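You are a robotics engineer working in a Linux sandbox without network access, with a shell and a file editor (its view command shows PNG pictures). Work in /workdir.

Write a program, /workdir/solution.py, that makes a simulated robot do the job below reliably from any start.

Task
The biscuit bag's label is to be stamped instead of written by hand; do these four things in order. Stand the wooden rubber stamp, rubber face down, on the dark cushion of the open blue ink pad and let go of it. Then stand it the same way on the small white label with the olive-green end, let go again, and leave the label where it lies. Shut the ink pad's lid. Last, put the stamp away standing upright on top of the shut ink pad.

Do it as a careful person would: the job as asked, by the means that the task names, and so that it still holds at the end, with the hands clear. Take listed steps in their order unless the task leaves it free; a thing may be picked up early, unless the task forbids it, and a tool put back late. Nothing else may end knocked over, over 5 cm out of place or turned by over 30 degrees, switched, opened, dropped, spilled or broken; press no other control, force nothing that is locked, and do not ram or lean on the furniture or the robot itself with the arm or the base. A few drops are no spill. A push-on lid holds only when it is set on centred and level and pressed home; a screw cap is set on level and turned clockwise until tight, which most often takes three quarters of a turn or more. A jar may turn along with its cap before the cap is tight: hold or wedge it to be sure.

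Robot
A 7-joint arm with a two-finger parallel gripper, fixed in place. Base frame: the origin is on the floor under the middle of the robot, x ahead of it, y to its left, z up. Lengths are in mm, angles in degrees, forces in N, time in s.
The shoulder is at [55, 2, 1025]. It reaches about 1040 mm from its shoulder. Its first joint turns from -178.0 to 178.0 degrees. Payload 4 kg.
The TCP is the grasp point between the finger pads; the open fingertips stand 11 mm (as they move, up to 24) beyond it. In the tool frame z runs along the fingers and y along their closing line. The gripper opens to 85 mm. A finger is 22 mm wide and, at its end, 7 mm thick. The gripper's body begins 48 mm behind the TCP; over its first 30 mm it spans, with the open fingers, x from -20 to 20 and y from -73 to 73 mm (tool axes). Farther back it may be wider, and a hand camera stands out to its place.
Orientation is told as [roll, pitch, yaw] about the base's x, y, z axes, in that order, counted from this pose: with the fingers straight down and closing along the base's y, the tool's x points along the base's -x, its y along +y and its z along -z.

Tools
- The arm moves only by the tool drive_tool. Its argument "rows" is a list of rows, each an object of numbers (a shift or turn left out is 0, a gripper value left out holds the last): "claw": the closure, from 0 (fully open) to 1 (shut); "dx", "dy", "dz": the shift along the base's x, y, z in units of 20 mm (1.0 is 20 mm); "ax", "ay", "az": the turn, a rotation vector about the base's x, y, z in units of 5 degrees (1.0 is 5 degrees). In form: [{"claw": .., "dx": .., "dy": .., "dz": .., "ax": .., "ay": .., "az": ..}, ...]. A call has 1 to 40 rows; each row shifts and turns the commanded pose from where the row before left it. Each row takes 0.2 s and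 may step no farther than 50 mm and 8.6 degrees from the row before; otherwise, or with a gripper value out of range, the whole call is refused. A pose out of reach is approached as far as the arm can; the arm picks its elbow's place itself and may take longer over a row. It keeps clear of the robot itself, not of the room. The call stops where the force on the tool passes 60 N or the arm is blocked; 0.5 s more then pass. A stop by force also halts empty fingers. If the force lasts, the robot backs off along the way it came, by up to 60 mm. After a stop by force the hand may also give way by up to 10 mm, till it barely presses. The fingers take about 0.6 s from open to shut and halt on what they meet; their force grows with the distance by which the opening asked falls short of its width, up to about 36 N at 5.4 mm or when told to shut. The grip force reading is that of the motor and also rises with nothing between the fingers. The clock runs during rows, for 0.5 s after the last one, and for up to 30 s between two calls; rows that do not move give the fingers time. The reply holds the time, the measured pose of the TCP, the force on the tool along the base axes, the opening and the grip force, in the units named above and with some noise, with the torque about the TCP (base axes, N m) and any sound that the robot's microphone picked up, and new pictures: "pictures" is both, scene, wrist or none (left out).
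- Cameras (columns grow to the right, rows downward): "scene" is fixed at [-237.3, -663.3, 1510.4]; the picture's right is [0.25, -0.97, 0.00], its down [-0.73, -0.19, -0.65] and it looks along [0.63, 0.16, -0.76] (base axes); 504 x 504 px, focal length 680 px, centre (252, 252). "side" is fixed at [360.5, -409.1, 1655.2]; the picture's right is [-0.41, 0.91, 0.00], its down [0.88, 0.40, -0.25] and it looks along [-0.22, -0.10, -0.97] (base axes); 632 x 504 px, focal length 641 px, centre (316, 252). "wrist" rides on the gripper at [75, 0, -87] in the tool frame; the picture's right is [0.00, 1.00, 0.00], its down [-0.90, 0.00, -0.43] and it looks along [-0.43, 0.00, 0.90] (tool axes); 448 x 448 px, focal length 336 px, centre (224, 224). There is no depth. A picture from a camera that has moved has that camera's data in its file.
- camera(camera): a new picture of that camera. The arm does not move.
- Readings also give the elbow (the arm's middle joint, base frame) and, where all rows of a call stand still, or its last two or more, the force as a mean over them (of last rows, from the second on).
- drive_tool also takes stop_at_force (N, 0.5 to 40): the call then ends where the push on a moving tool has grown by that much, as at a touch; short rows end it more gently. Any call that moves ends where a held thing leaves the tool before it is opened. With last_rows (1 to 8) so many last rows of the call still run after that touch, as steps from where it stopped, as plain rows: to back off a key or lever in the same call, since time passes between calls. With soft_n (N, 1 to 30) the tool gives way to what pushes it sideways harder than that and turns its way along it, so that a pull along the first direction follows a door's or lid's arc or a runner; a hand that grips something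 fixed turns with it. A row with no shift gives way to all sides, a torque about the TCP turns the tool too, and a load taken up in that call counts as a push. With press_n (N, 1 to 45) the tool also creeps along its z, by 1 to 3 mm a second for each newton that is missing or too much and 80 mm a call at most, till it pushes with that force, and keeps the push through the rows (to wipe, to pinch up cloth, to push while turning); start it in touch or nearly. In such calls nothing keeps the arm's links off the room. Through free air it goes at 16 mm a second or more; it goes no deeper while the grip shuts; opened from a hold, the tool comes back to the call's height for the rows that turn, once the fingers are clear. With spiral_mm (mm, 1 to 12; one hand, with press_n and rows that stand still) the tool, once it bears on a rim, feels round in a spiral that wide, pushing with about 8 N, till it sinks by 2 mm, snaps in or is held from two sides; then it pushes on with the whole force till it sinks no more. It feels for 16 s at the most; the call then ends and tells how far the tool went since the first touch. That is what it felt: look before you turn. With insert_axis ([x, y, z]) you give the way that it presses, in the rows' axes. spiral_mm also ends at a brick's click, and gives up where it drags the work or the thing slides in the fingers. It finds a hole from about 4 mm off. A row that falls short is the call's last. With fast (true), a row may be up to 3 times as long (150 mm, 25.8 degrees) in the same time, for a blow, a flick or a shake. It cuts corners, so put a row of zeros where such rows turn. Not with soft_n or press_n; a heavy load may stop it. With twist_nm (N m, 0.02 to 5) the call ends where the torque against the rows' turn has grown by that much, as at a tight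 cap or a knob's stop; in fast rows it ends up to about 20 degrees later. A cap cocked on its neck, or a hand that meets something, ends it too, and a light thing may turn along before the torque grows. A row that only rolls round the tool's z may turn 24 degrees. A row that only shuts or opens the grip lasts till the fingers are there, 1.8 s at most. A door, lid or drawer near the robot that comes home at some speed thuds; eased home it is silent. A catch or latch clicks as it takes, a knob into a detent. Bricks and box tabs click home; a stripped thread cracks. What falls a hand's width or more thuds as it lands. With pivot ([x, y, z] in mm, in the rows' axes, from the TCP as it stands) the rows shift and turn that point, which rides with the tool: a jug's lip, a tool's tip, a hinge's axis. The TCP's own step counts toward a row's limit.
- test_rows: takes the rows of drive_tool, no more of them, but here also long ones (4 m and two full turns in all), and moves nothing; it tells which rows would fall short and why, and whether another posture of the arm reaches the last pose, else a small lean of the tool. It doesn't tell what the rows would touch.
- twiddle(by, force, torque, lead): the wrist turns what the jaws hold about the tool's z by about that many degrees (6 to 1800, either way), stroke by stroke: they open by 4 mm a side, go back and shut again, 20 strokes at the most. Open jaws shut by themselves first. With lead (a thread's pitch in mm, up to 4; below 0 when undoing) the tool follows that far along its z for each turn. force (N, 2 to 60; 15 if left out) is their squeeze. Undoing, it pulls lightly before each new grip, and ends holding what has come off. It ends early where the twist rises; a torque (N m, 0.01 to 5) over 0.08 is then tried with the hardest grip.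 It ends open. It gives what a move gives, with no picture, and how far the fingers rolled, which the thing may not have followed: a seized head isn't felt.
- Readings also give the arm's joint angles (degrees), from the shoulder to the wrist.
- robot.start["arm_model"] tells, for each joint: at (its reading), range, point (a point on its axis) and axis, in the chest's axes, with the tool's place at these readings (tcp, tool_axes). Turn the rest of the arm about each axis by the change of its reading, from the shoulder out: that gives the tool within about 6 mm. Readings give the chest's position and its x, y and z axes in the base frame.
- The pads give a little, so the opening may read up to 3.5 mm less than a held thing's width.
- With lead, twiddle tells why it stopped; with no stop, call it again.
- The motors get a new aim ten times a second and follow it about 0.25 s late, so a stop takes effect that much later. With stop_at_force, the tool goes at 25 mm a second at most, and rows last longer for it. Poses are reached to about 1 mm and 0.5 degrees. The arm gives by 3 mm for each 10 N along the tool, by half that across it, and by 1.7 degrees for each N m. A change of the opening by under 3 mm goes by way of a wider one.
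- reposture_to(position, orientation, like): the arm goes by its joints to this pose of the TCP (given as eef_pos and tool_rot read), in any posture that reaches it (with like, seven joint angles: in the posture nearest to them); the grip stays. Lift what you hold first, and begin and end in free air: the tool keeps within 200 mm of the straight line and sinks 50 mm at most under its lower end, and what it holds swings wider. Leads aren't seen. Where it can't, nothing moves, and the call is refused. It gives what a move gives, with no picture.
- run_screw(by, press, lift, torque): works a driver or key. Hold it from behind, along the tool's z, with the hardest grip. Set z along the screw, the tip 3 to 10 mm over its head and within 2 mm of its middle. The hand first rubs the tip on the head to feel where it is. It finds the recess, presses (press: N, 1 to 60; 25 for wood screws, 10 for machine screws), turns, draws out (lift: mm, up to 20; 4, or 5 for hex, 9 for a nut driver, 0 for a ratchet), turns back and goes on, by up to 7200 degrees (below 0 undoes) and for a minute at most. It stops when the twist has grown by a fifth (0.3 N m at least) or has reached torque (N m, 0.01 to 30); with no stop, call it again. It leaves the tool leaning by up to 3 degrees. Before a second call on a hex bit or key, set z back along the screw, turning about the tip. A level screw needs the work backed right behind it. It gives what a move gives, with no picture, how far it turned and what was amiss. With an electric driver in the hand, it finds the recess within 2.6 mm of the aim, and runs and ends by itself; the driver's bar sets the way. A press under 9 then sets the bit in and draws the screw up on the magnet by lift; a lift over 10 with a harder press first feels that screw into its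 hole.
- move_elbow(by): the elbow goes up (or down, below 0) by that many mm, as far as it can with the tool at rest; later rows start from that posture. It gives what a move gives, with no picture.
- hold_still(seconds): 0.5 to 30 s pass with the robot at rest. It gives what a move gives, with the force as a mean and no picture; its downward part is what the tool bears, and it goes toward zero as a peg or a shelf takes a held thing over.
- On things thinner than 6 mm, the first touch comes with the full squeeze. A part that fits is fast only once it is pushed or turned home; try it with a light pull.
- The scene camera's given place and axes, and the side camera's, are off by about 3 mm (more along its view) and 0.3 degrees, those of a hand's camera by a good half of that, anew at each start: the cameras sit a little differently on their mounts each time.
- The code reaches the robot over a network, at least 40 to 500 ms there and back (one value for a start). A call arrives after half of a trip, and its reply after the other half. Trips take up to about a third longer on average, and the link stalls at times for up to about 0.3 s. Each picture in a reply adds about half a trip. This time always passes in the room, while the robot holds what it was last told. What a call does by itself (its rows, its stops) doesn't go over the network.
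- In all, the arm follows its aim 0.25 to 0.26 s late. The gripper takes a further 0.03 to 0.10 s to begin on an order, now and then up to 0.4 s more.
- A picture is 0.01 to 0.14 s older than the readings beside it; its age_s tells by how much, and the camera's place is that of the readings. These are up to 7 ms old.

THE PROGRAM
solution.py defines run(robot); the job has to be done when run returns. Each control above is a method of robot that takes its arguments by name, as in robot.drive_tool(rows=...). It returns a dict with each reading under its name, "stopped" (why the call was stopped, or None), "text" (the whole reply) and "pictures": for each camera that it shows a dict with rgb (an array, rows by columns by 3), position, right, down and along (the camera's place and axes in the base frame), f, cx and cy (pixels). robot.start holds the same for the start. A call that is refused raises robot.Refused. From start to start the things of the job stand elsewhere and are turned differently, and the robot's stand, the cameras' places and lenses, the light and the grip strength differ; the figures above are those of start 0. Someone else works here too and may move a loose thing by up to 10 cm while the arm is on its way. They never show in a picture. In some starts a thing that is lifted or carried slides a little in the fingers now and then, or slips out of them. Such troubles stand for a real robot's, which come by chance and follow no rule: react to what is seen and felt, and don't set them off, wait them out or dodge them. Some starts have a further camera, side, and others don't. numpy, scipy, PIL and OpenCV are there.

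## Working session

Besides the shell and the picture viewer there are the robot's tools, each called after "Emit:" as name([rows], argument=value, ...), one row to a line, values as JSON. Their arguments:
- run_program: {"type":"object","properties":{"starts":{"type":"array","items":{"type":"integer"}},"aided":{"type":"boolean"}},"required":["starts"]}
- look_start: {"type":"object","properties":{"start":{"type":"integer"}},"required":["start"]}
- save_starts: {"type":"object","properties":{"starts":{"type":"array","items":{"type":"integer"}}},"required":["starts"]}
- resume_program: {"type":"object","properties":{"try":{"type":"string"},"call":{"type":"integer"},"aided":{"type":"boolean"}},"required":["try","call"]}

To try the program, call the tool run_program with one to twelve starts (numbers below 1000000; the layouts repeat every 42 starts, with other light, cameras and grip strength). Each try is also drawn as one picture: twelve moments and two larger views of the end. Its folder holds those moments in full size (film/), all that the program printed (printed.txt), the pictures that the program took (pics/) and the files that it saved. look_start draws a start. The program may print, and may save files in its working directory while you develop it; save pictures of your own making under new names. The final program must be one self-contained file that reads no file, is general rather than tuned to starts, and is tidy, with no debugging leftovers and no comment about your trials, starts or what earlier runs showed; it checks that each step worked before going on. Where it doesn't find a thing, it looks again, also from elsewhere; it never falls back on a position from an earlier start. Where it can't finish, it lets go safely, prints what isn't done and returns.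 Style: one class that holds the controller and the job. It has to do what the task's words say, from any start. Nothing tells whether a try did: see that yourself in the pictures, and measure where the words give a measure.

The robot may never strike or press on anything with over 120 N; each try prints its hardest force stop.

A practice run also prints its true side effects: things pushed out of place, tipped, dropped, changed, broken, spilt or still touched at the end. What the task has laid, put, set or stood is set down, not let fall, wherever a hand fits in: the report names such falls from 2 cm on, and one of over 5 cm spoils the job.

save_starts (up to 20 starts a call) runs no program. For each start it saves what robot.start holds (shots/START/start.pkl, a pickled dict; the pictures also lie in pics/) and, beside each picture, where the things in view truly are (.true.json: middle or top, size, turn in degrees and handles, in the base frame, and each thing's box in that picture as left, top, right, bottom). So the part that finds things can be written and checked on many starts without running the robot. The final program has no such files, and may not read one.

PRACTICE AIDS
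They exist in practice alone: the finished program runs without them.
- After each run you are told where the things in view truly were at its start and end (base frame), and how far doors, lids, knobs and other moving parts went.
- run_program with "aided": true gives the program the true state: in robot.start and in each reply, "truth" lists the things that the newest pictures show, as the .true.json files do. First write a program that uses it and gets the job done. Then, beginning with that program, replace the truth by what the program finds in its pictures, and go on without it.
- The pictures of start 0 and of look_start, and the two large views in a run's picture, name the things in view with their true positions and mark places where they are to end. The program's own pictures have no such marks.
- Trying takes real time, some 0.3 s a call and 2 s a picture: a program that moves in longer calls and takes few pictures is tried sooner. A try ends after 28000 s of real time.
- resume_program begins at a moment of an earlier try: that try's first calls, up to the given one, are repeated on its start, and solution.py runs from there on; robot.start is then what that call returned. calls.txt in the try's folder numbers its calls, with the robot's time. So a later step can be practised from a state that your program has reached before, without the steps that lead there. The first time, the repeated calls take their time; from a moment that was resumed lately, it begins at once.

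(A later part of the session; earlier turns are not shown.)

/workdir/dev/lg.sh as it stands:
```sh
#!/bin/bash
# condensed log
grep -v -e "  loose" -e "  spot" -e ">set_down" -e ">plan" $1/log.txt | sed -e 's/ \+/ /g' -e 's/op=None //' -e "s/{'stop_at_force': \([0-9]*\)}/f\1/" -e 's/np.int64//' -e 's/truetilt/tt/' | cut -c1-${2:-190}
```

View /workdir/runs/010_start111/film.png

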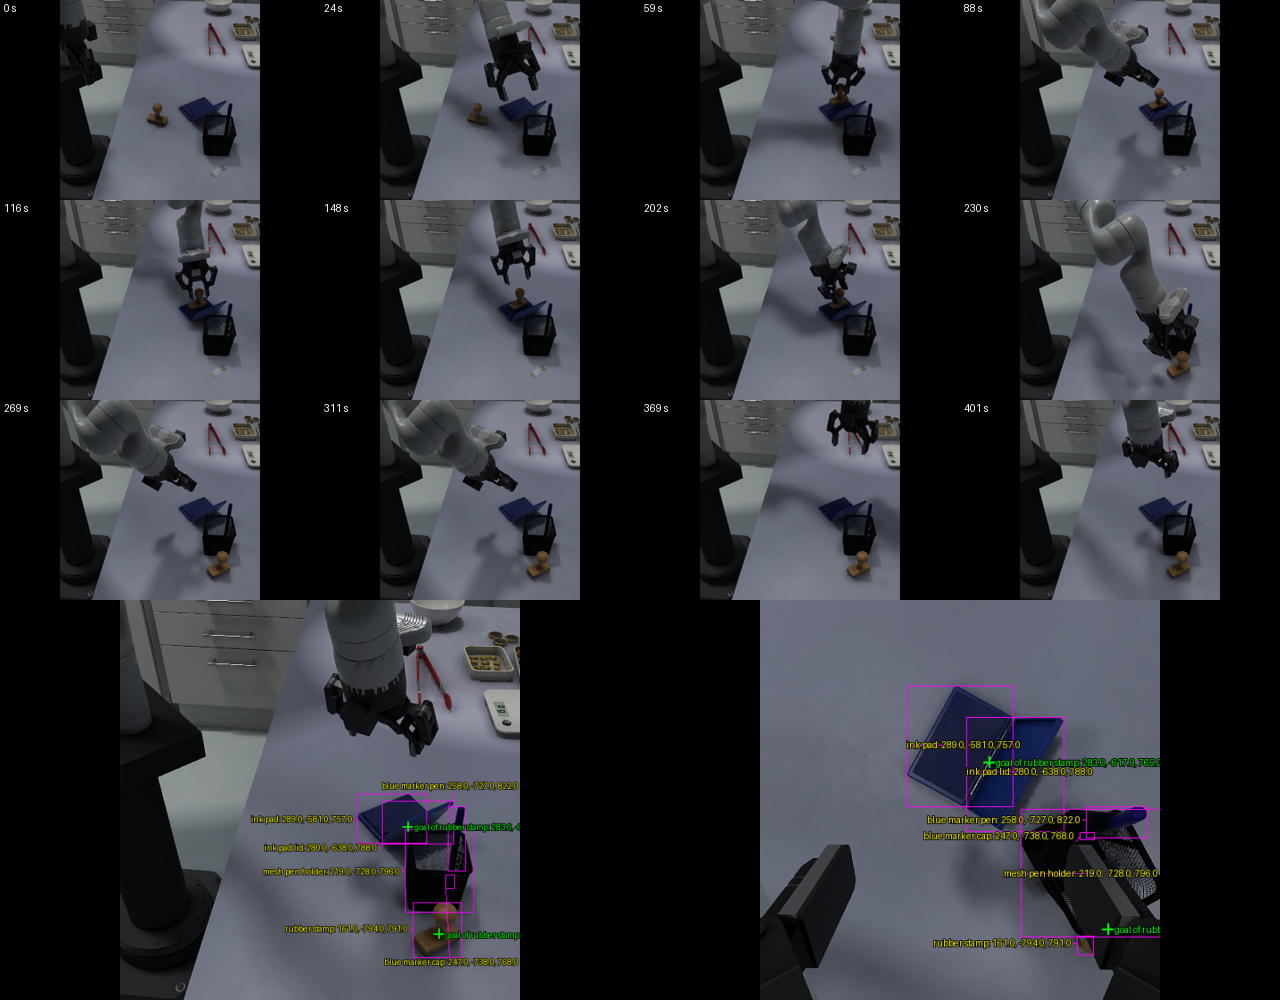

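```bash
cd /workdir; grep -n "spot label" runs/010_start103/log.txt | cut -c1-200; dev/lg.sh runs/010_start103 150 | sed -n 111,175p; grep -n "label" runs/010_start111/log.txt | sed -n 1,30p | cut -c1-160
```

```text
7:   4.4 p2      spot label ['scene', 'wrist', 'side'] [(0.98, 1.0, [68, -588, 751]), (0.95, 1.0, [72, -594, 751])]
9:   9.5 p3      spot label ['wrist'] [(0.98, 1.0, [68, -591, 751])]
87:  78.2 p17      spot label ['wrist'] [(0.98, 1.0, [69, -591, 751])]
92:  80.8 p18      spot label ['wrist'] []
95:  80.8 p20       spot label ['scene', 'side'] []
106:  88.3 p21     spot label ['wrist'] []
109:  88.3 p23      spot label ['scene', 'side'] [(0.86, 1.0, [727, -276, 751])]
177: 145.0 p33      spot label ['wrist'] []
180: 145.0 p35       spot label ['scene', 'side'] [(0.98, 1.0, [68, -588, 751]), (0.95, 1.0, [72, -594, 751])]
185: 159.6 p36      spot label ['wrist'] [(0.98, 1.0, [69, -588, 751])]
190: 162.1 p37      spot label ['wrist'] []
193: 162.1 p39       spot label ['scene', 'side'] [(0.85, 1.0, [727, -277, 751])]
198: 176.9 p40      spot label ['wrist'] []
201: 176.9 p42       spot label ['scene', 'side'] [(0.98, 1.0, [68, -588, 751]), (0.95, 1.0, [72, -594, 751])]
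206: 191.3 p43      spot label ['wrist'] [(0.98, 1.0, [69, -588, 751])]
211: 194.0 p44      spot label ['wrist'] []
214: 194.0 p46       spot label ['scene', 'side'] []
225: 201.7 p47     spot label ['wrist'] []
228: 201.7 p49      spot label ['scene', 'side'] []
 134.0 p31 drive n=2 op=0 -> [ 327.3 -532. 828.6] z[ 0.18 -0.1 -0.98] roll 36 off 2.3/0.4 w=31.3 g=40.9 F=[-0.5, 0.1, 1.1] j=[-86, 50, -36, 82, 29, 46
 135.8 p32 drive n=5 -> [ 327.3 -533.3 851.6] z[ 0.18 -0.1 -0.98] roll 36 off 2.3/0.4 w=31.3 g=41.0 F=[0.3, 0.0, 0.1] j=[-87, 49, -37, 81, 28, 49, 16]
 135.8 p32 held True [ 328.7 -531.9 788.7] yaw 79.1 tilt 0.6 ERR [0.1 2.3 1.7] 0.1 tt 0 knob [ 0.4 -2.5 2.1]
 135.8 p32 <pick True 1.5s
 135.8 p32 >place label 180
 145.0 p33 drive n=36 -> [ 650.1 -305.7 848.4] z[ 0.14 -0.16 -0.98] roll -27 off 2.1/0.3 w=30.6 g=41.2 F=[-0.2, 0.7, -0.4] j=[-35, 52, -21, 66, 27, 55
 145.0 p33 held True [ 650.9 -305.6 786.2] yaw 61.0 tilt 0.5 ERR [-0.4 0.4 2.2] -0.0 tt 1 knob [-0.1 -0.2 1.2]
 145.0 p33 see label False 
 145.0 p33 >has_moved label
 145.0 p35 <has_moved True 0.9s
 159.6 p36 drive n=52 -> [ 96.8 -588. 848.4] z[-0.18 0.1 -0.98] roll -131 off 1.4/0.4 w=31.1 g=40.8 F=[0.0, 0.9, -0.4] j=[-73, 54, 20, 61, -7, 74, -12
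 159.6 p36 held True [ 96.9 -585.3 784.6] yaw -99.4 tilt 0.4 ERR [1.1 2.5 0.6] 0.6 tt 1 knob [0.4 2.2 3. ]
 159.6 p36 see label True [ 68.7 -587.7 751.3] yaw 80.7 tilt 0.0 ERR [-0.3 2.3 1.3] 0.7 tt 0 
 162.1 p37 drive n=6 -> [ 66.1 -589.9 838.5] z[-0.17 0.09 -0.98] roll -128 off 2.3/0.3 w=30.6 g=40.8 F=[-0.6, -0.2, -0.9] j=[-76, 54, 19, 63, -6, 71, 
 162.1 p37 held True [ 64.8 -591. 775.7] yaw -99.4 tilt 3.0 ERR [1. 1.6 0.7] 0.6 tt 5 knob [-0.1 1.5 1.8]
 162.1 p37 see label False 
 162.1 p37 >has_moved label
 162.1 p39 <has_moved True 0.9s
 176.9 p40 drive n=53 -> [ 651.6 -291. 848.9] z[ 0.07 -0.18 -0.98] roll -34 off 1.6/0.5 w=30.6 g=40.6 F=[-0.2, -0.8, -1.2] j=[-31, 54, -19, 62, 26, 61
 176.9 p40 held True [ 655.4 -286.7 788.6] yaw 55.0 tilt 5.9 ERR [-1.7 0.7 1.4] -1.0 tt 6 knob [-0.7 0.7 -0.5]
 176.9 p40 see label False 
 176.9 p40 >has_moved label
 176.9 p42 <has_moved True 0.7s
 191.3 p43 drive n=51 -> [ 95.6 -571. 849.6] z[-0.09 0.22 -0.97] roll -126 off 3.8/0.2 w=29.8 g=40.6 F=[0.0, -0.5, -1.5] j=[-78, 56, 16, 56, -8, 82, -
 191.3 p43 held True [ 94.3 -573.7 788.9] yaw -95.2 tilt 3.0 ERR [0.7 0.3 0.8] -0.2 tt 6 knob [ 0.9 0.1 -0. ]
 191.3 p43 see label True [ 68.8 -588.1 751.3] yaw 81.0 tilt 0.0 ERR [-0.2 1.9 1.3] 1.0 tt 0 
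 194.0 p44 drive n=6 -> [ 66.8 -586.4 838. ] z[-0.07 0.27 -0.96] roll -126 off 3.9/0.2 w=29.8 g=40.7 F=[0.4, -0.1, -0.9] j=[-82, 62, 16, 46, -10, 89, 
 194.0 p44 held True [ 66.5 -585.6 777.5] yaw -98.7 tilt 1.8 ERR [0.7 0.5 0.5] 0.3 tt 3 knob [ 1. -1.3 -0.5]
 194.0 p44 see label False 
 194.0 p44 >has_moved label
 194.0 p46 <has_moved False 0.9s
 198.5 p46 drive n=17 f4 -> [ 68. -586.1 816.1] z[-0.08 0.26 -0.96] roll -127 off 22.5/0.7 w=29.8 g=40.7 F=[-0.2, 0.2, 0.8] j=[-81, 62, 17, 49, -10, 8
 199.9 p46 drive n=2 op=58.0 -> [ 68.1 -586.1 816.1] z[-0.08 0.26 -0.96] roll -127 off 0.1/0.0 w=58.5 g=0.1 F=[0.4, 0.0, 0.0] j=[-81, 62, 17, 49, -10,
 201.7 p47 drive n=5 -> [ 72.2 -601.9 874.8] z[-0.08 0.26 -0.96] roll -128 off 1.0/0.1 w=58.5 g=0.0 F=[0.2, 0.5, -0.2] j=[-82, 62, 18, 37, -11, 96, -1
 201.7 p47 <set_down True 0.0s
 201.7 p47 <place True 10.4s
 201.7 p47 see stamp True [ 66.2 -585.2 751.5] yaw 81.0 tilt 4.1 ERR [ 1.2 2. -0.6] -0.0 tt 4 
 201.7 p47 see label False 
 201.7 p47 >has_moved label
 201.7 p49 <has_moved False 1.0s
 201.7 p49 <transfer True 14.5s
 201.7 p49 >find pad
 208.7 p52 drive n=15 op=85.0 -> [ 379.4 -522.1 919.4] z[-0.38 -0.14 -0.91] roll -113 off 0.5/0.2 w=85.2 g=0.0 F=[-0.9, 0.5, -0.2] j=[-42, 54, 16, 48,
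 208.7 p52 see pad True [ 323.2 -533.8 751.3] yaw -100.9 tilt 0.0 ERR [-0.8 1.2 1.3] 0.1 tt 0 lid 116
 208.7 p52 >push_lid
 213.8 p53 drive n=9 op=0 -> [ 445.4 -547.1 838.3] z[-0.41 -0.35 -0.84] roll -100 off 0.9/0.2 w=0.0 g=30.6 F=[0.8, -0.9, -0.3] j=[-35, 65, 17, 46, 18,
 213.8 p53 see pad True [ 321.9 -533.5 751.3] yaw -101.0 tilt 0.0 ERR [-2.1 1.5 1.3] -0.0 tt 0 lid 116
 213.8 p53 !!! MOVED ink pad lid [381.0, -546.0, 788.0] -> [324.0, -535.0, 765.0] -0.0
 223.2 p53 drive n=38 f8 -> [ 315.2 -521.9 792.4] z[-0.41 -0.35 -0.84] roll -93 off 7.0/0.2 w=0.0 g=30.8 F=[0.1, 0.4, 1.7] j=[-36, 55, 20, 81, 22, 49,
 224.4 p53 drive n=2 -> [ 315.3 -522.7 806.7] z[-0.41 -0.35 -0.84] roll -93 off 1.1/0.1 w=0.0 g=30.5 F=[0.1, 0.7, -0.1] j=[-36, 54, 20, 81, 22, 50, -1
 226.4 p53 drive n=6 -> [ 340.5 -500.7 858.1] z[-0.41 -0.35 -0.84] roll -97 off 0.6/0.0 w=0.0 g=30.7 F=[-0.9, 0.8, 0.1] j=[-33, 49, 20, 79, 21, 57, -1
 226.4 p53 >find pad
 230.0 p56 drive n=6 op=85.0 -> [ 371. -505.3 919.4] z[-0.31 -0.27 -0.91] roll -95 off 0.5/0.4 w=84.8 g=0.1 F=[-0.2, -0.4, 0.1] j=[-38, 45, 16, 68, 14
 230.0 p56 see pad True [ 322.3 -534. 751.3] yaw -100.6 tilt 0.0 ERR [-1.7 1. 1.3] 0.4 tt 0 lid 2
 230.0 p56 >transfer lid
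 230.0 p56 <plan_transfer {'attitude': array([ 0., 0., -1.]), 'depth': 1, 'skew': (180)} 0.9s
 230.0 p56 >pick
 235.2 p57 drive n=15 op=58.0 -> [ 65. -589.4 872.6] z[-0. 0. -1.] roll -91 off 1.5/0.2 w=58.0 g=0.1 F=[0.5, 0.6, -0.3] j=[-83, 47, 13, 69, -10, 66, -
 235.2 p57 see stamp True [ 67. -585.3 751.4] yaw 81.2 tilt 3.7 ERR [ 1.6 2.2 -0.6] 0.2 tt 4 
 238.9 p58 drive n=11 f6 -> [ 65.2 -589.4 812. ] z[-0. 0. -1.] roll -91 off 1.7/0.2 w=58.0 g=0.2 F=[-0.2, -0.2, -0.5] j=[-83, 51, 13, 72, -11, 58, -83
 238.9 p58 see stamp True [ 66.6 -585.2 751.6] yaw 81.0 tilt 3.4 ERR [ 1.6 2.5 -0.4] 0.0 tt 4 
 240.5 p58 drive n=1 f6 -> [ 67. -589.1 813.4] z[-0. 0. -1.] roll -91 off 1.7/0.2 w=58.0 g=0.1 F=[-0.7, 0.0, 0.4] j=[-83, 51, 13, 73, -11, 58, -83] 
 241.9 p58 drive n=2 op=38.0 -> [ 66.9 -589.1 813.4] z[-0. 0. -1.] roll -91 off 1.7/0.2 w=37.8 g=0.0 F=[0.3, 0.4, 0.6] j=[-83, 51, 13, 73, -11, 58, -8
 243.3 p58 drive n=2 op=0 -> [ 66.9 -589.3 813.6] z[-0. 0. -1.] roll -91 off 1.6/0.2 w=30.0 g=40.8 F=[0.3, 0.3, 0.2] j=[-83, 51, 13, 72, -11, 58, -83]
 245.2 p59 drive n=5 -> [ 66.9 -589.3 837.7] z[-0. 0. -1.] roll -91 off 1.5/0.2 w=30.0 g=40.8 F=[-0.2, 0.5, -1.3] j=[-83, 49, 13, 71, -11, 61, -83] 
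6:   6.0 p2   >find label
7:   6.0 p2      spot label ['scene', 'wrist', 'side'] [(0.98, 1.0, [163, -794, 751])]
9:  11.5 p3      spot label ['wrist'] [(0.96, 1.0, [159, -793, 751])]
10:  11.5 p3    see label True [ 159.2 -793.   750.7] yaw 171.7 tilt 0.0 ERR [-1.8 -0.   0.7] -0.3 truetilt 0 
64:  65.8 p13  >transfer label
65:  65.8 p13   >plan_transfer label
76: 101.5 p19   >plan_transfer label
94: 119.7 p22   >place label 0
98: 126.9 p23      spot label ['wrist'] [(0.99, 1.0, [160, -793, 751])]
99: 126.9 p23    see label True [ 160.1 -793.2  750.8] yaw 172.2 tilt 0.0 ERR [-0.9 -0.2  0.8] 0.2 truetilt 0 
103: 130.6 p24      spot label ['wrist'] []
104: 130.6 p24    see label False  
105: 130.6 p24    >has_moved label
106: 130.6 p26       spot label ['scene', 'side'] []
125: 153.6 p31   >find label
126: 153.6 p33      spot label ['scene', 'wrist', 'side'] [(0.98, 1.0, [163, -794, 751]), (0.97, 1.0, [164, -796, 751])]
128: 160.5 p34      spot label ['wrist'] [(0.97, 1.0, [159, -794, 751])]
129: 160.5 p34    see label True [ 159.4 -794.   750.8] yaw 172.1 tilt 0.0 ERR [-1.6 -1.   0.8] 0.1 truetilt 0 
131: 160.5 p34  >transfer label
132: 160.5 p34   >plan_transfer label
142: 190.2 p40   >plan_transfer label
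160: 206.6 p43   >place label 180
164: 213.8 p44      spot label ['wrist'] [(0.98, 1.0, [160, -794, 751])]
165: 213.8 p44    see label True [ 160.  -793.7  750.8] yaw 172.1 tilt 0.0 ERR [-1.  -0.7  0.8] 0.1 truetilt 0 
169: 217.7 p45      spot label ['wrist'] []
170: 217.7 p45    see label False  
171: 217.7 p45    >has_moved label
172: 217.7 p47       spot label ['scene', 'side'] []
183: 226.8 p48     spot label ['wrist'] []
184: 226.8 p48   see label False  
```

View /workdir/runs/010_start103/film.png

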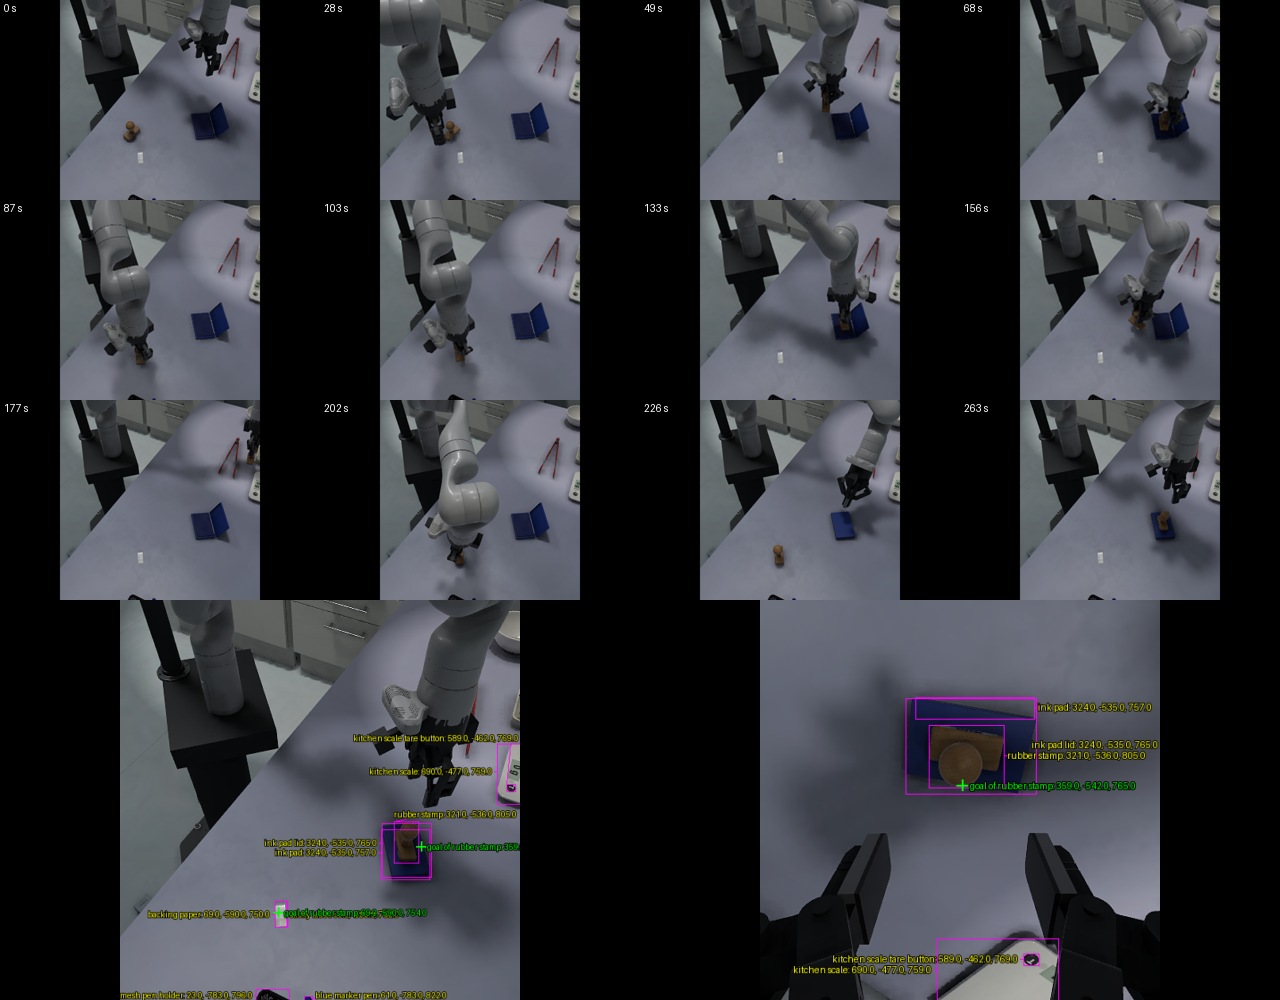

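```bash
cd /workdir; grep -v "loose" runs/010_start108/log.txt | sed -n '/ 6[0-9]\.[0-9] /,/ 90\./p' | cut -c1-190 | tail -42; echo; grep -h "spot label \['wrist'\] \[(" runs/00[89]*/log.txt runs/010*/log.txt | sed 's/.*\[(//' | cut -d, -f1 | sort | uniq -c;  grep -h "spot label \['scene" runs/00[89]*/log.txt runs/010*/log.txt | grep -o "(0\.[0-9]*" | sort | uniq -c
```

```text
  60.8 p12     drive n=2 op=58.0  -> [ 208.2 -315.8  827.2] z[-0.03 -0.04 -1.  ] roll -78 off 0.0/0.0 w=58.6 g=0.1 F=[0.4, 0.2, -0.2] j=[-66, 25, -4, 124, 9, 30, -85] 
  62.5 p13     drive n=5 op=None  -> [ 209.9 -312.8  887.6] z[-0.03 -0.04 -1.  ] roll -78 off 0.6/0.0 w=58.6 g=0.0 F=[0.3, 0.0, -0.1] j=[-66, 17, -5, 120, 6, 42, -82] 
  62.5 p13    <set_down True 0.1s
  62.5 p13   <place True 1.9s
  62.5 p13     spot stamp ['wrist'] [(0.96, 1.0, [208, -316, 765])]
  62.5 p13   see stamp True [ 207.6 -315.9  764.6] yaw 140.2 tilt 0.6 ERR [1.6 1.7 0.6] 0.2 truetilt 0 
  62.5 p13     spot pad ['wrist'] [(0.96, 0.74, [209, -316, 751])]
  62.5 p13   see pad True [ 208.6 -315.6  750.5] yaw 151.7 tilt 0.0 ERR [1.6 1.4 0.5] -0.3 truetilt 0 lid 116
  62.5 p13  <transfer True 6.6s
  62.5 p13  >transfer label
  62.5 p13   >plan_transfer label
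  62.5 p13   <plan_transfer {'attitude': array([ 0.17,  0.47, -0.87]), 'depth': 1, 'skew': np.int64(0)} 1.1s
  62.5 p13   >pick
  68.1 p14    drive n=13 op=58.0  -> [ 196.7 -345.5  878.7] z[ 0.17  0.47 -0.87] roll -30 off 0.6/0.3 w=58.6 g=0.0 F=[-0.3, 0.4, 0.8] j=[-90, 40, -15, 92, -7, 74, -31] 
  68.1 p14      spot stamp ['wrist'] [(0.83, 1.0, [207, -316, 765])]
  68.1 p14    see stamp True [ 207.3 -316.3  764.5] yaw 140.3 tilt 0.8 ERR [1.5 2.2 0.5] 0.3 truetilt 0 
  72.1 p15    drive n=11 op=None {'stop_at_force': 6} -> [ 207.6 -314.9  827.2] z[ 0.17  0.47 -0.87] roll -32 off 1.3/0.3 w=58.6 g=0.1 F=[0.3, 0.5, 0.5] j=[-89, 43, -16, 100, -7, 64, -31] 
  72.1 p15      spot stamp ['wrist'] [(0.76, 1.0, [214, -294, 751])]
  72.1 p15    see stamp False  
  74.4 p16    drive n=5 op=None  -> [ 196.3 -343.   879.5] z[ 0.17  0.47 -0.87] roll -30 off 1.9/0.3 w=58.6 g=0.1 F=[0.0, 0.3, -0.1] j=[-90, 40, -15, 93, -7, 74, -30] 
  74.4 p16   <pick False 1.5s
  74.4 p16   >find stamp
  74.4 p18      spot stamp ['scene', 'wrist', 'side'] [(0.92, 1.0, [205, -316, 765]), (0.82, 1.0, [207, -316, 764]), (0.79, 0.87, [209, -312, 765]), (0.71, 0.95, [837, -279, 781])]
  80.1 p19    drive n=11 op=85.0  -> [ 222.8 -266.2  933.8] z[-0.14 -0.38 -0.91] roll -75 off 1.5/0.3 w=85.3 g=0.0 F=[-0.1, -0.2, 0.7] j=[-51, 6, -16, 131, 37, 44, -102] 
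  80.1 p19      spot stamp ['wrist'] [(0.96, 1.0, [208, -316, 765])]
  80.1 p19    see stamp True [ 207.8 -315.8  764.6] yaw 140.5 tilt 1.4 ERR [1.2 1.4 0.6] 0.5 truetilt 0 
  80.1 p19   >find label
  80.1 p21      spot label ['scene', 'wrist', 'side'] [(0.98, 1.0, [45, -625, 751]), (0.98, 1.0, [45, -628, 751])]
  85.9 p22    drive n=16 op=85.0  -> [  90.3 -598.1  919.1] z[-0.35 -0.2  -0.92] roll -75 off 1.4/0.5 w=85.3 g=0.0 F=[0.4, 0.1, 0.5] j=[-73, 41, 4, 76, 24, 59, -85] 

      2 0.96
      4 0.97
     44 0.98
      1 0.99
      1 (0.85
      1 (0.86
      1 (0.88
      3 (0.95
      1 (0.96
      5 (0.97
     45 (0.98
      5 (0.99
```

```bash
cd /workdir; dev/lg.sh runs/010_start102 170 | sed -n '/>place label/,/>transfer cushion/p' | head -24; dev/lg.sh runs/010_start112 170 | sed -n '/>place label/,/>transfer cushion/p' | head -24
```

```text
 100.0 p16 >place label 180
 106.1 p18 drive n=30 -> [ 530.9 -409.4 851.3] z[ 0.45 -0.01 -0.89] roll 21 off 111.2/5.1 w=0.0 g=23.5 F=[-0.2, -1.4, 0.7] j=[-69, 48, -32, 87, 5, 32, 17] STOP in row 22:
 106.1 p18 <place False 0.9s
 108.6 p19 drive n=5 -> [ 504.7 -407.4 905.5] z[ 0.45 -0.01 -0.89] roll 24 off 1.8/0.2 w=0.0 g=23.8 F=[-0.3, 0.4, 0.9] j=[-73, 42, -34, 88, 3, 38, 19] 
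 108.6 p19 >find stamp
 114.0 p22 drive n=7 op=85.0 -> [ 535.5 -338.5 924.2] z[ 0.38 -0.14 -0.91] roll 19 off 2.3/0.2 w=85.1 g=0.1 F=[0.2, 0.5, 0.1] j=[-57, 32, -26, 95, 12, 32, 9] 
 114.0 p22 see stamp True [ 584.4 -357.4 755.1] yaw 18.7 tilt 0.8 ERR [ 0.9 -0.7 5.1] 0.7 tt 0 
 114.0 p22 >find label
 119.3 p25 drive n=10 op=85.0 -> [ 446.4 -510.9 924.1] z[ 0.32 -0.25 -0.91] roll 16 off 2.7/0.6 w=85.1 g=0.1 F=[-0.4, 0.4, 0.7] j=[-68, 38, -20, 83, 10, 37, 8] 
 119.3 p25 see label True [ 487.2 -549.6 755.1] yaw 24.9 tilt 0.0 ERR [ 0.2 -1.6 5.1] 0.9 tt 0 
 119.3 p25 <transfer False 7.3s
 119.3 p25 >transfer cushion
 165.2 p34 >place label 0
 173.2 p35 drive n=30 -> [ 470.5 -473.8 850.5] z[ 0.53 -0.1 -0.85] roll 49 off 1.7/0.5 w=30.3 g=31.1 F=[0.8, -0.8, -0.8] j=[-87, 53, -47, 91, 26, 26, 29] 
 173.2 p35 held True [ 470.2 -477. 790. ] yaw 27.3 tilt 3.7 ERR [-0.5 0.3 5.9] -0.7 tt 3 knob [-1.1 -0.2 -1.1]
 173.2 p35 see label True [ 487.4 -548.7 755.1] yaw 24.9 tilt 0.0 ERR [ 0.4 -0.7 5.1] 0.9 tt 0 
 176.8 p36 drive n=10 -> [ 487.8 -549.1 840.9] z[ 0.51 -0.07 -0.86] roll 48 off 1.6/0.2 w=31.0 g=30.5 F=[0.0, 0.5, -0.4] j=[-84, 62, -47, 70, 23, 40, 34] 
 176.8 p36 held True [ 485.3 -551.5 780.7] yaw 25.6 tilt 3.1 ERR [-0.2 -0.5 5.7] -1.4 tt 3 knob [-1.2 -0.4 -1.5]
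 176.8 p36 see label False 
 176.8 p36 >has_moved label
 176.8 p38 <has_moved False 0.8s
 182.0 p38 drive n=17 f4 -> [ 488. -548.7 819.1] z[ 0.52 -0.04 -0.85] roll 48 off 21.8/1.5 w=31.0 g=30.8 F=[-0.6, 0.0, 1.5] j=[-84, 64, -47, 70, 23, 40, 35] STOP in row 1
 183.7 p38 drive n=2 op=58.0 -> [ 487.9 -548.7 819.2] z[ 0.52 -0.04 -0.85] roll 48 off 0.1/0.1 w=58.0 g=0.1 F=[0.4, 0.2, 0.4] j=[-84, 64, -47, 70, 23, 40, 35] 
 185.7 p39 drive n=5 -> [ 456.3 -546.4 869.8] z[ 0.51 -0.04 -0.86] roll 51 off 0.9/0.4 w=58.0 g=0.1 F=[0.4, 0.2, -0.3] j=[-88, 59, -50, 72, 20, 45, 36] 
 83.9 p16 >place label 0
 90.1 p18 drive n=30 -> [ 563.6 -450.2 846.8] z[ 0.39 -0.06 -0.92] roll 37 off 98.3/11.0 w=0.0 g=15.7 F=[-0.3, -0.3, 0.5] j=[-60, 51, -22, 74, 4, 39, 35] STOP in row 23: 
 90.1 p18 <place False 1.0s
 92.3 p19 drive n=6 -> [ 540.8 -446.6 902.3] z[ 0.39 -0.06 -0.92] roll 39 off 0.5/0.3 w=0.0 g=16.1 F=[0.0, 0.3, 0.1] j=[-62, 45, -23, 76, 3, 44, 36] 
 92.3 p19 >find stamp
 96.2 p22 drive n=5 op=85.0 -> [ 498.3 -442.2 916.6] z[ 0.4 -0.07 -0.91] roll 43 off 1.8/0.3 w=85.2 g=0.0 F=[0.8, -0.2, 0.1] j=[-68, 40, -26, 83, 1, 41, 40] 
 96.2 p22 see stamp True [ 544.1 -445.9 747.7] yaw 22.3 tilt 0.5 ERR [-1.6 1. -2.3] 0.3 tt 0 
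 96.2 p22 >find label
 100.8 p25 drive n=9 op=85.0 -> [ 526.4 -587.5 915.9] z[ 0.38 -0.13 -0.91] roll 37 off 1.4/0.4 w=85.2 g=0.1 F=[-0.2, -0.4, 0.4] j=[-64, 56, -19, 49, 2, 58, 35] 
 100.8 p25 see label True [ 574.2 -609.3 747.7] yaw 14.9 tilt 0.0 ERR [-0.8 -0.3 -2.3] -0.1 tt 0 
 100.8 p25 <transfer False 7.7s
 100.8 p25 >transfer cushion
 143.8 p34 >place label 0
 151.7 p35 drive n=31 -> [ 559. -563.5 844.9] z[ 0.57 -0.07 -0.82] roll 30 off 1.0/0.2 w=30.3 g=22.3 F=[-0.1, 0.9, -0.5] j=[-70, 60, -25, 60, -10, 40, 39] 
 151.7 p35 held True [ 554.2 -568.3 779.2] yaw 19.1 tilt 6.7 ERR [-1.9 -3. 9. ] -0.9 tt 6 knob [-1.2 1.6 5. ]
 151.7 p35 see label True [ 573.6 -609.8 747.7] yaw 15.1 tilt 0.0 ERR [-1.4 -0.8 -2.3] 0.1 tt 0 
 154.5 p36 drive n=7 -> [ 572.4 -608.8 838.7] z[ 0.65 -0.07 -0.76] roll 28 off 1.1/0.3 w=30.3 g=22.0 F=[0.0, 0.5, -0.6] j=[-71, 67, -27, 50, -13, 44, 39] 
 154.5 p36 held True [ 574.5 -610.5 772.5] yaw 16.9 tilt 1.1 ERR [-2.6 -2.8 8.5] 0.9 tt 4 knob [-1.5 1.1 5.3]
 154.5 p36 see label False 
 154.5 p36 >has_moved label
 154.5 p38 <has_moved False 0.8s
 158.3 p38 drive n=17 f4 -> [ 571.3 -608.6 826.6] z[ 0.65 -0.07 -0.76] roll 27 off 30.7/1.5 w=30.3 g=21.7 F=[-0.1, -0.2, 0.2] j=[-72, 68, -27, 50, -14, 43, 40] STOP in ro
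 159.7 p38 drive n=2 op=58.0 -> [ 571.4 -608.5 826.7] z[ 0.65 -0.07 -0.76] roll 27 off 0.2/0.5 w=58.1 g=0.0 F=[-0.2, 0.0, 0.3] j=[-72, 68, -27, 51, -14, 42, 39] 
 161.5 p39 drive n=5 -> [ 533.2 -603.2 872.1] z[ 0.65 -0.07 -0.76] roll 30 off 1.6/0.5 w=58.1 g=0.0 F=[-0.1, 0.1, 0.8] j=[-76, 62, -28, 57, -14, 43, 40] 
```

```bash
cd /workdir; grep "MOVED" runs/00[5-9]*/log.txt runs/010*/log.txt | grep -v "ink pad lid" | cut -c1-170; cat runs/010_start108/printed.txt; cat dev/ed.py
```

```text
runs/008_start6/log.txt: 110.4 p23   !!! MOVED ink pad [89.0, -554.0, 757.0] -> [92.0, -550.0, 757.0] 
runs/009_start21/log.txt: 115.9 p27   !!! MOVED ink pad [281.0, -685.0, 757.0] -> [285.0, -687.0, 757.0] 
runs/009_start21/log.txt: 146.2 p32    !!! MOVED rubber stamp [96.0, -747.0, 791.0] -> [93.0, -750.0, 791.0] 
runs/009_start41/log.txt: 104.4 p27   !!! MOVED ink pad [199.0, -634.0, 757.0] -> [201.0, -639.0, 757.0] 
runs/010_start101/log.txt: 126.6 p27   !!! MOVED ink pad [279.0, -375.0, 757.0] -> [287.0, -376.0, 757.0] 
runs/010_start107/log.txt: 106.5 p27   !!! MOVED ink pad [308.0, -652.0, 757.0] -> [312.0, -648.0, 757.0] 
runs/010_start110/log.txt: 124.1 p30   !!! MOVED ink pad [455.0, -257.0, 757.0] -> [460.0, -253.0, 757.0] 
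runs/010_start112/log.txt: 174.2 p45   !!! MOVED ink pad [709.0, -242.0, 757.0] -> [713.0, -244.0, 757.0] 
Done: find the ink pad, the label and the stamp.
Done: stand the stamp on the cushion.
Done: stand the stamp on the label.
Done: shut the lid.
Done: stand the stamp on the shut ink pad.
def edit(pairs, path='/workdir/dev/main.py'):
    s=open(path).read()
    for a,b in pairs:
        assert s.count(a)==1,(s.count(a),a[:80])
        s=s.replace(a,b)
    open(path,'w').write(s)
def between(a,b,new,path='/workdir/dev/main.py'):
    s=open(path).read()
    assert s.count(a)==1,(s.count(a),a); i=s.index(a); j=s.index(b,i+1)
    open(path,'w').write(s[:i]+new+s[j:])
```

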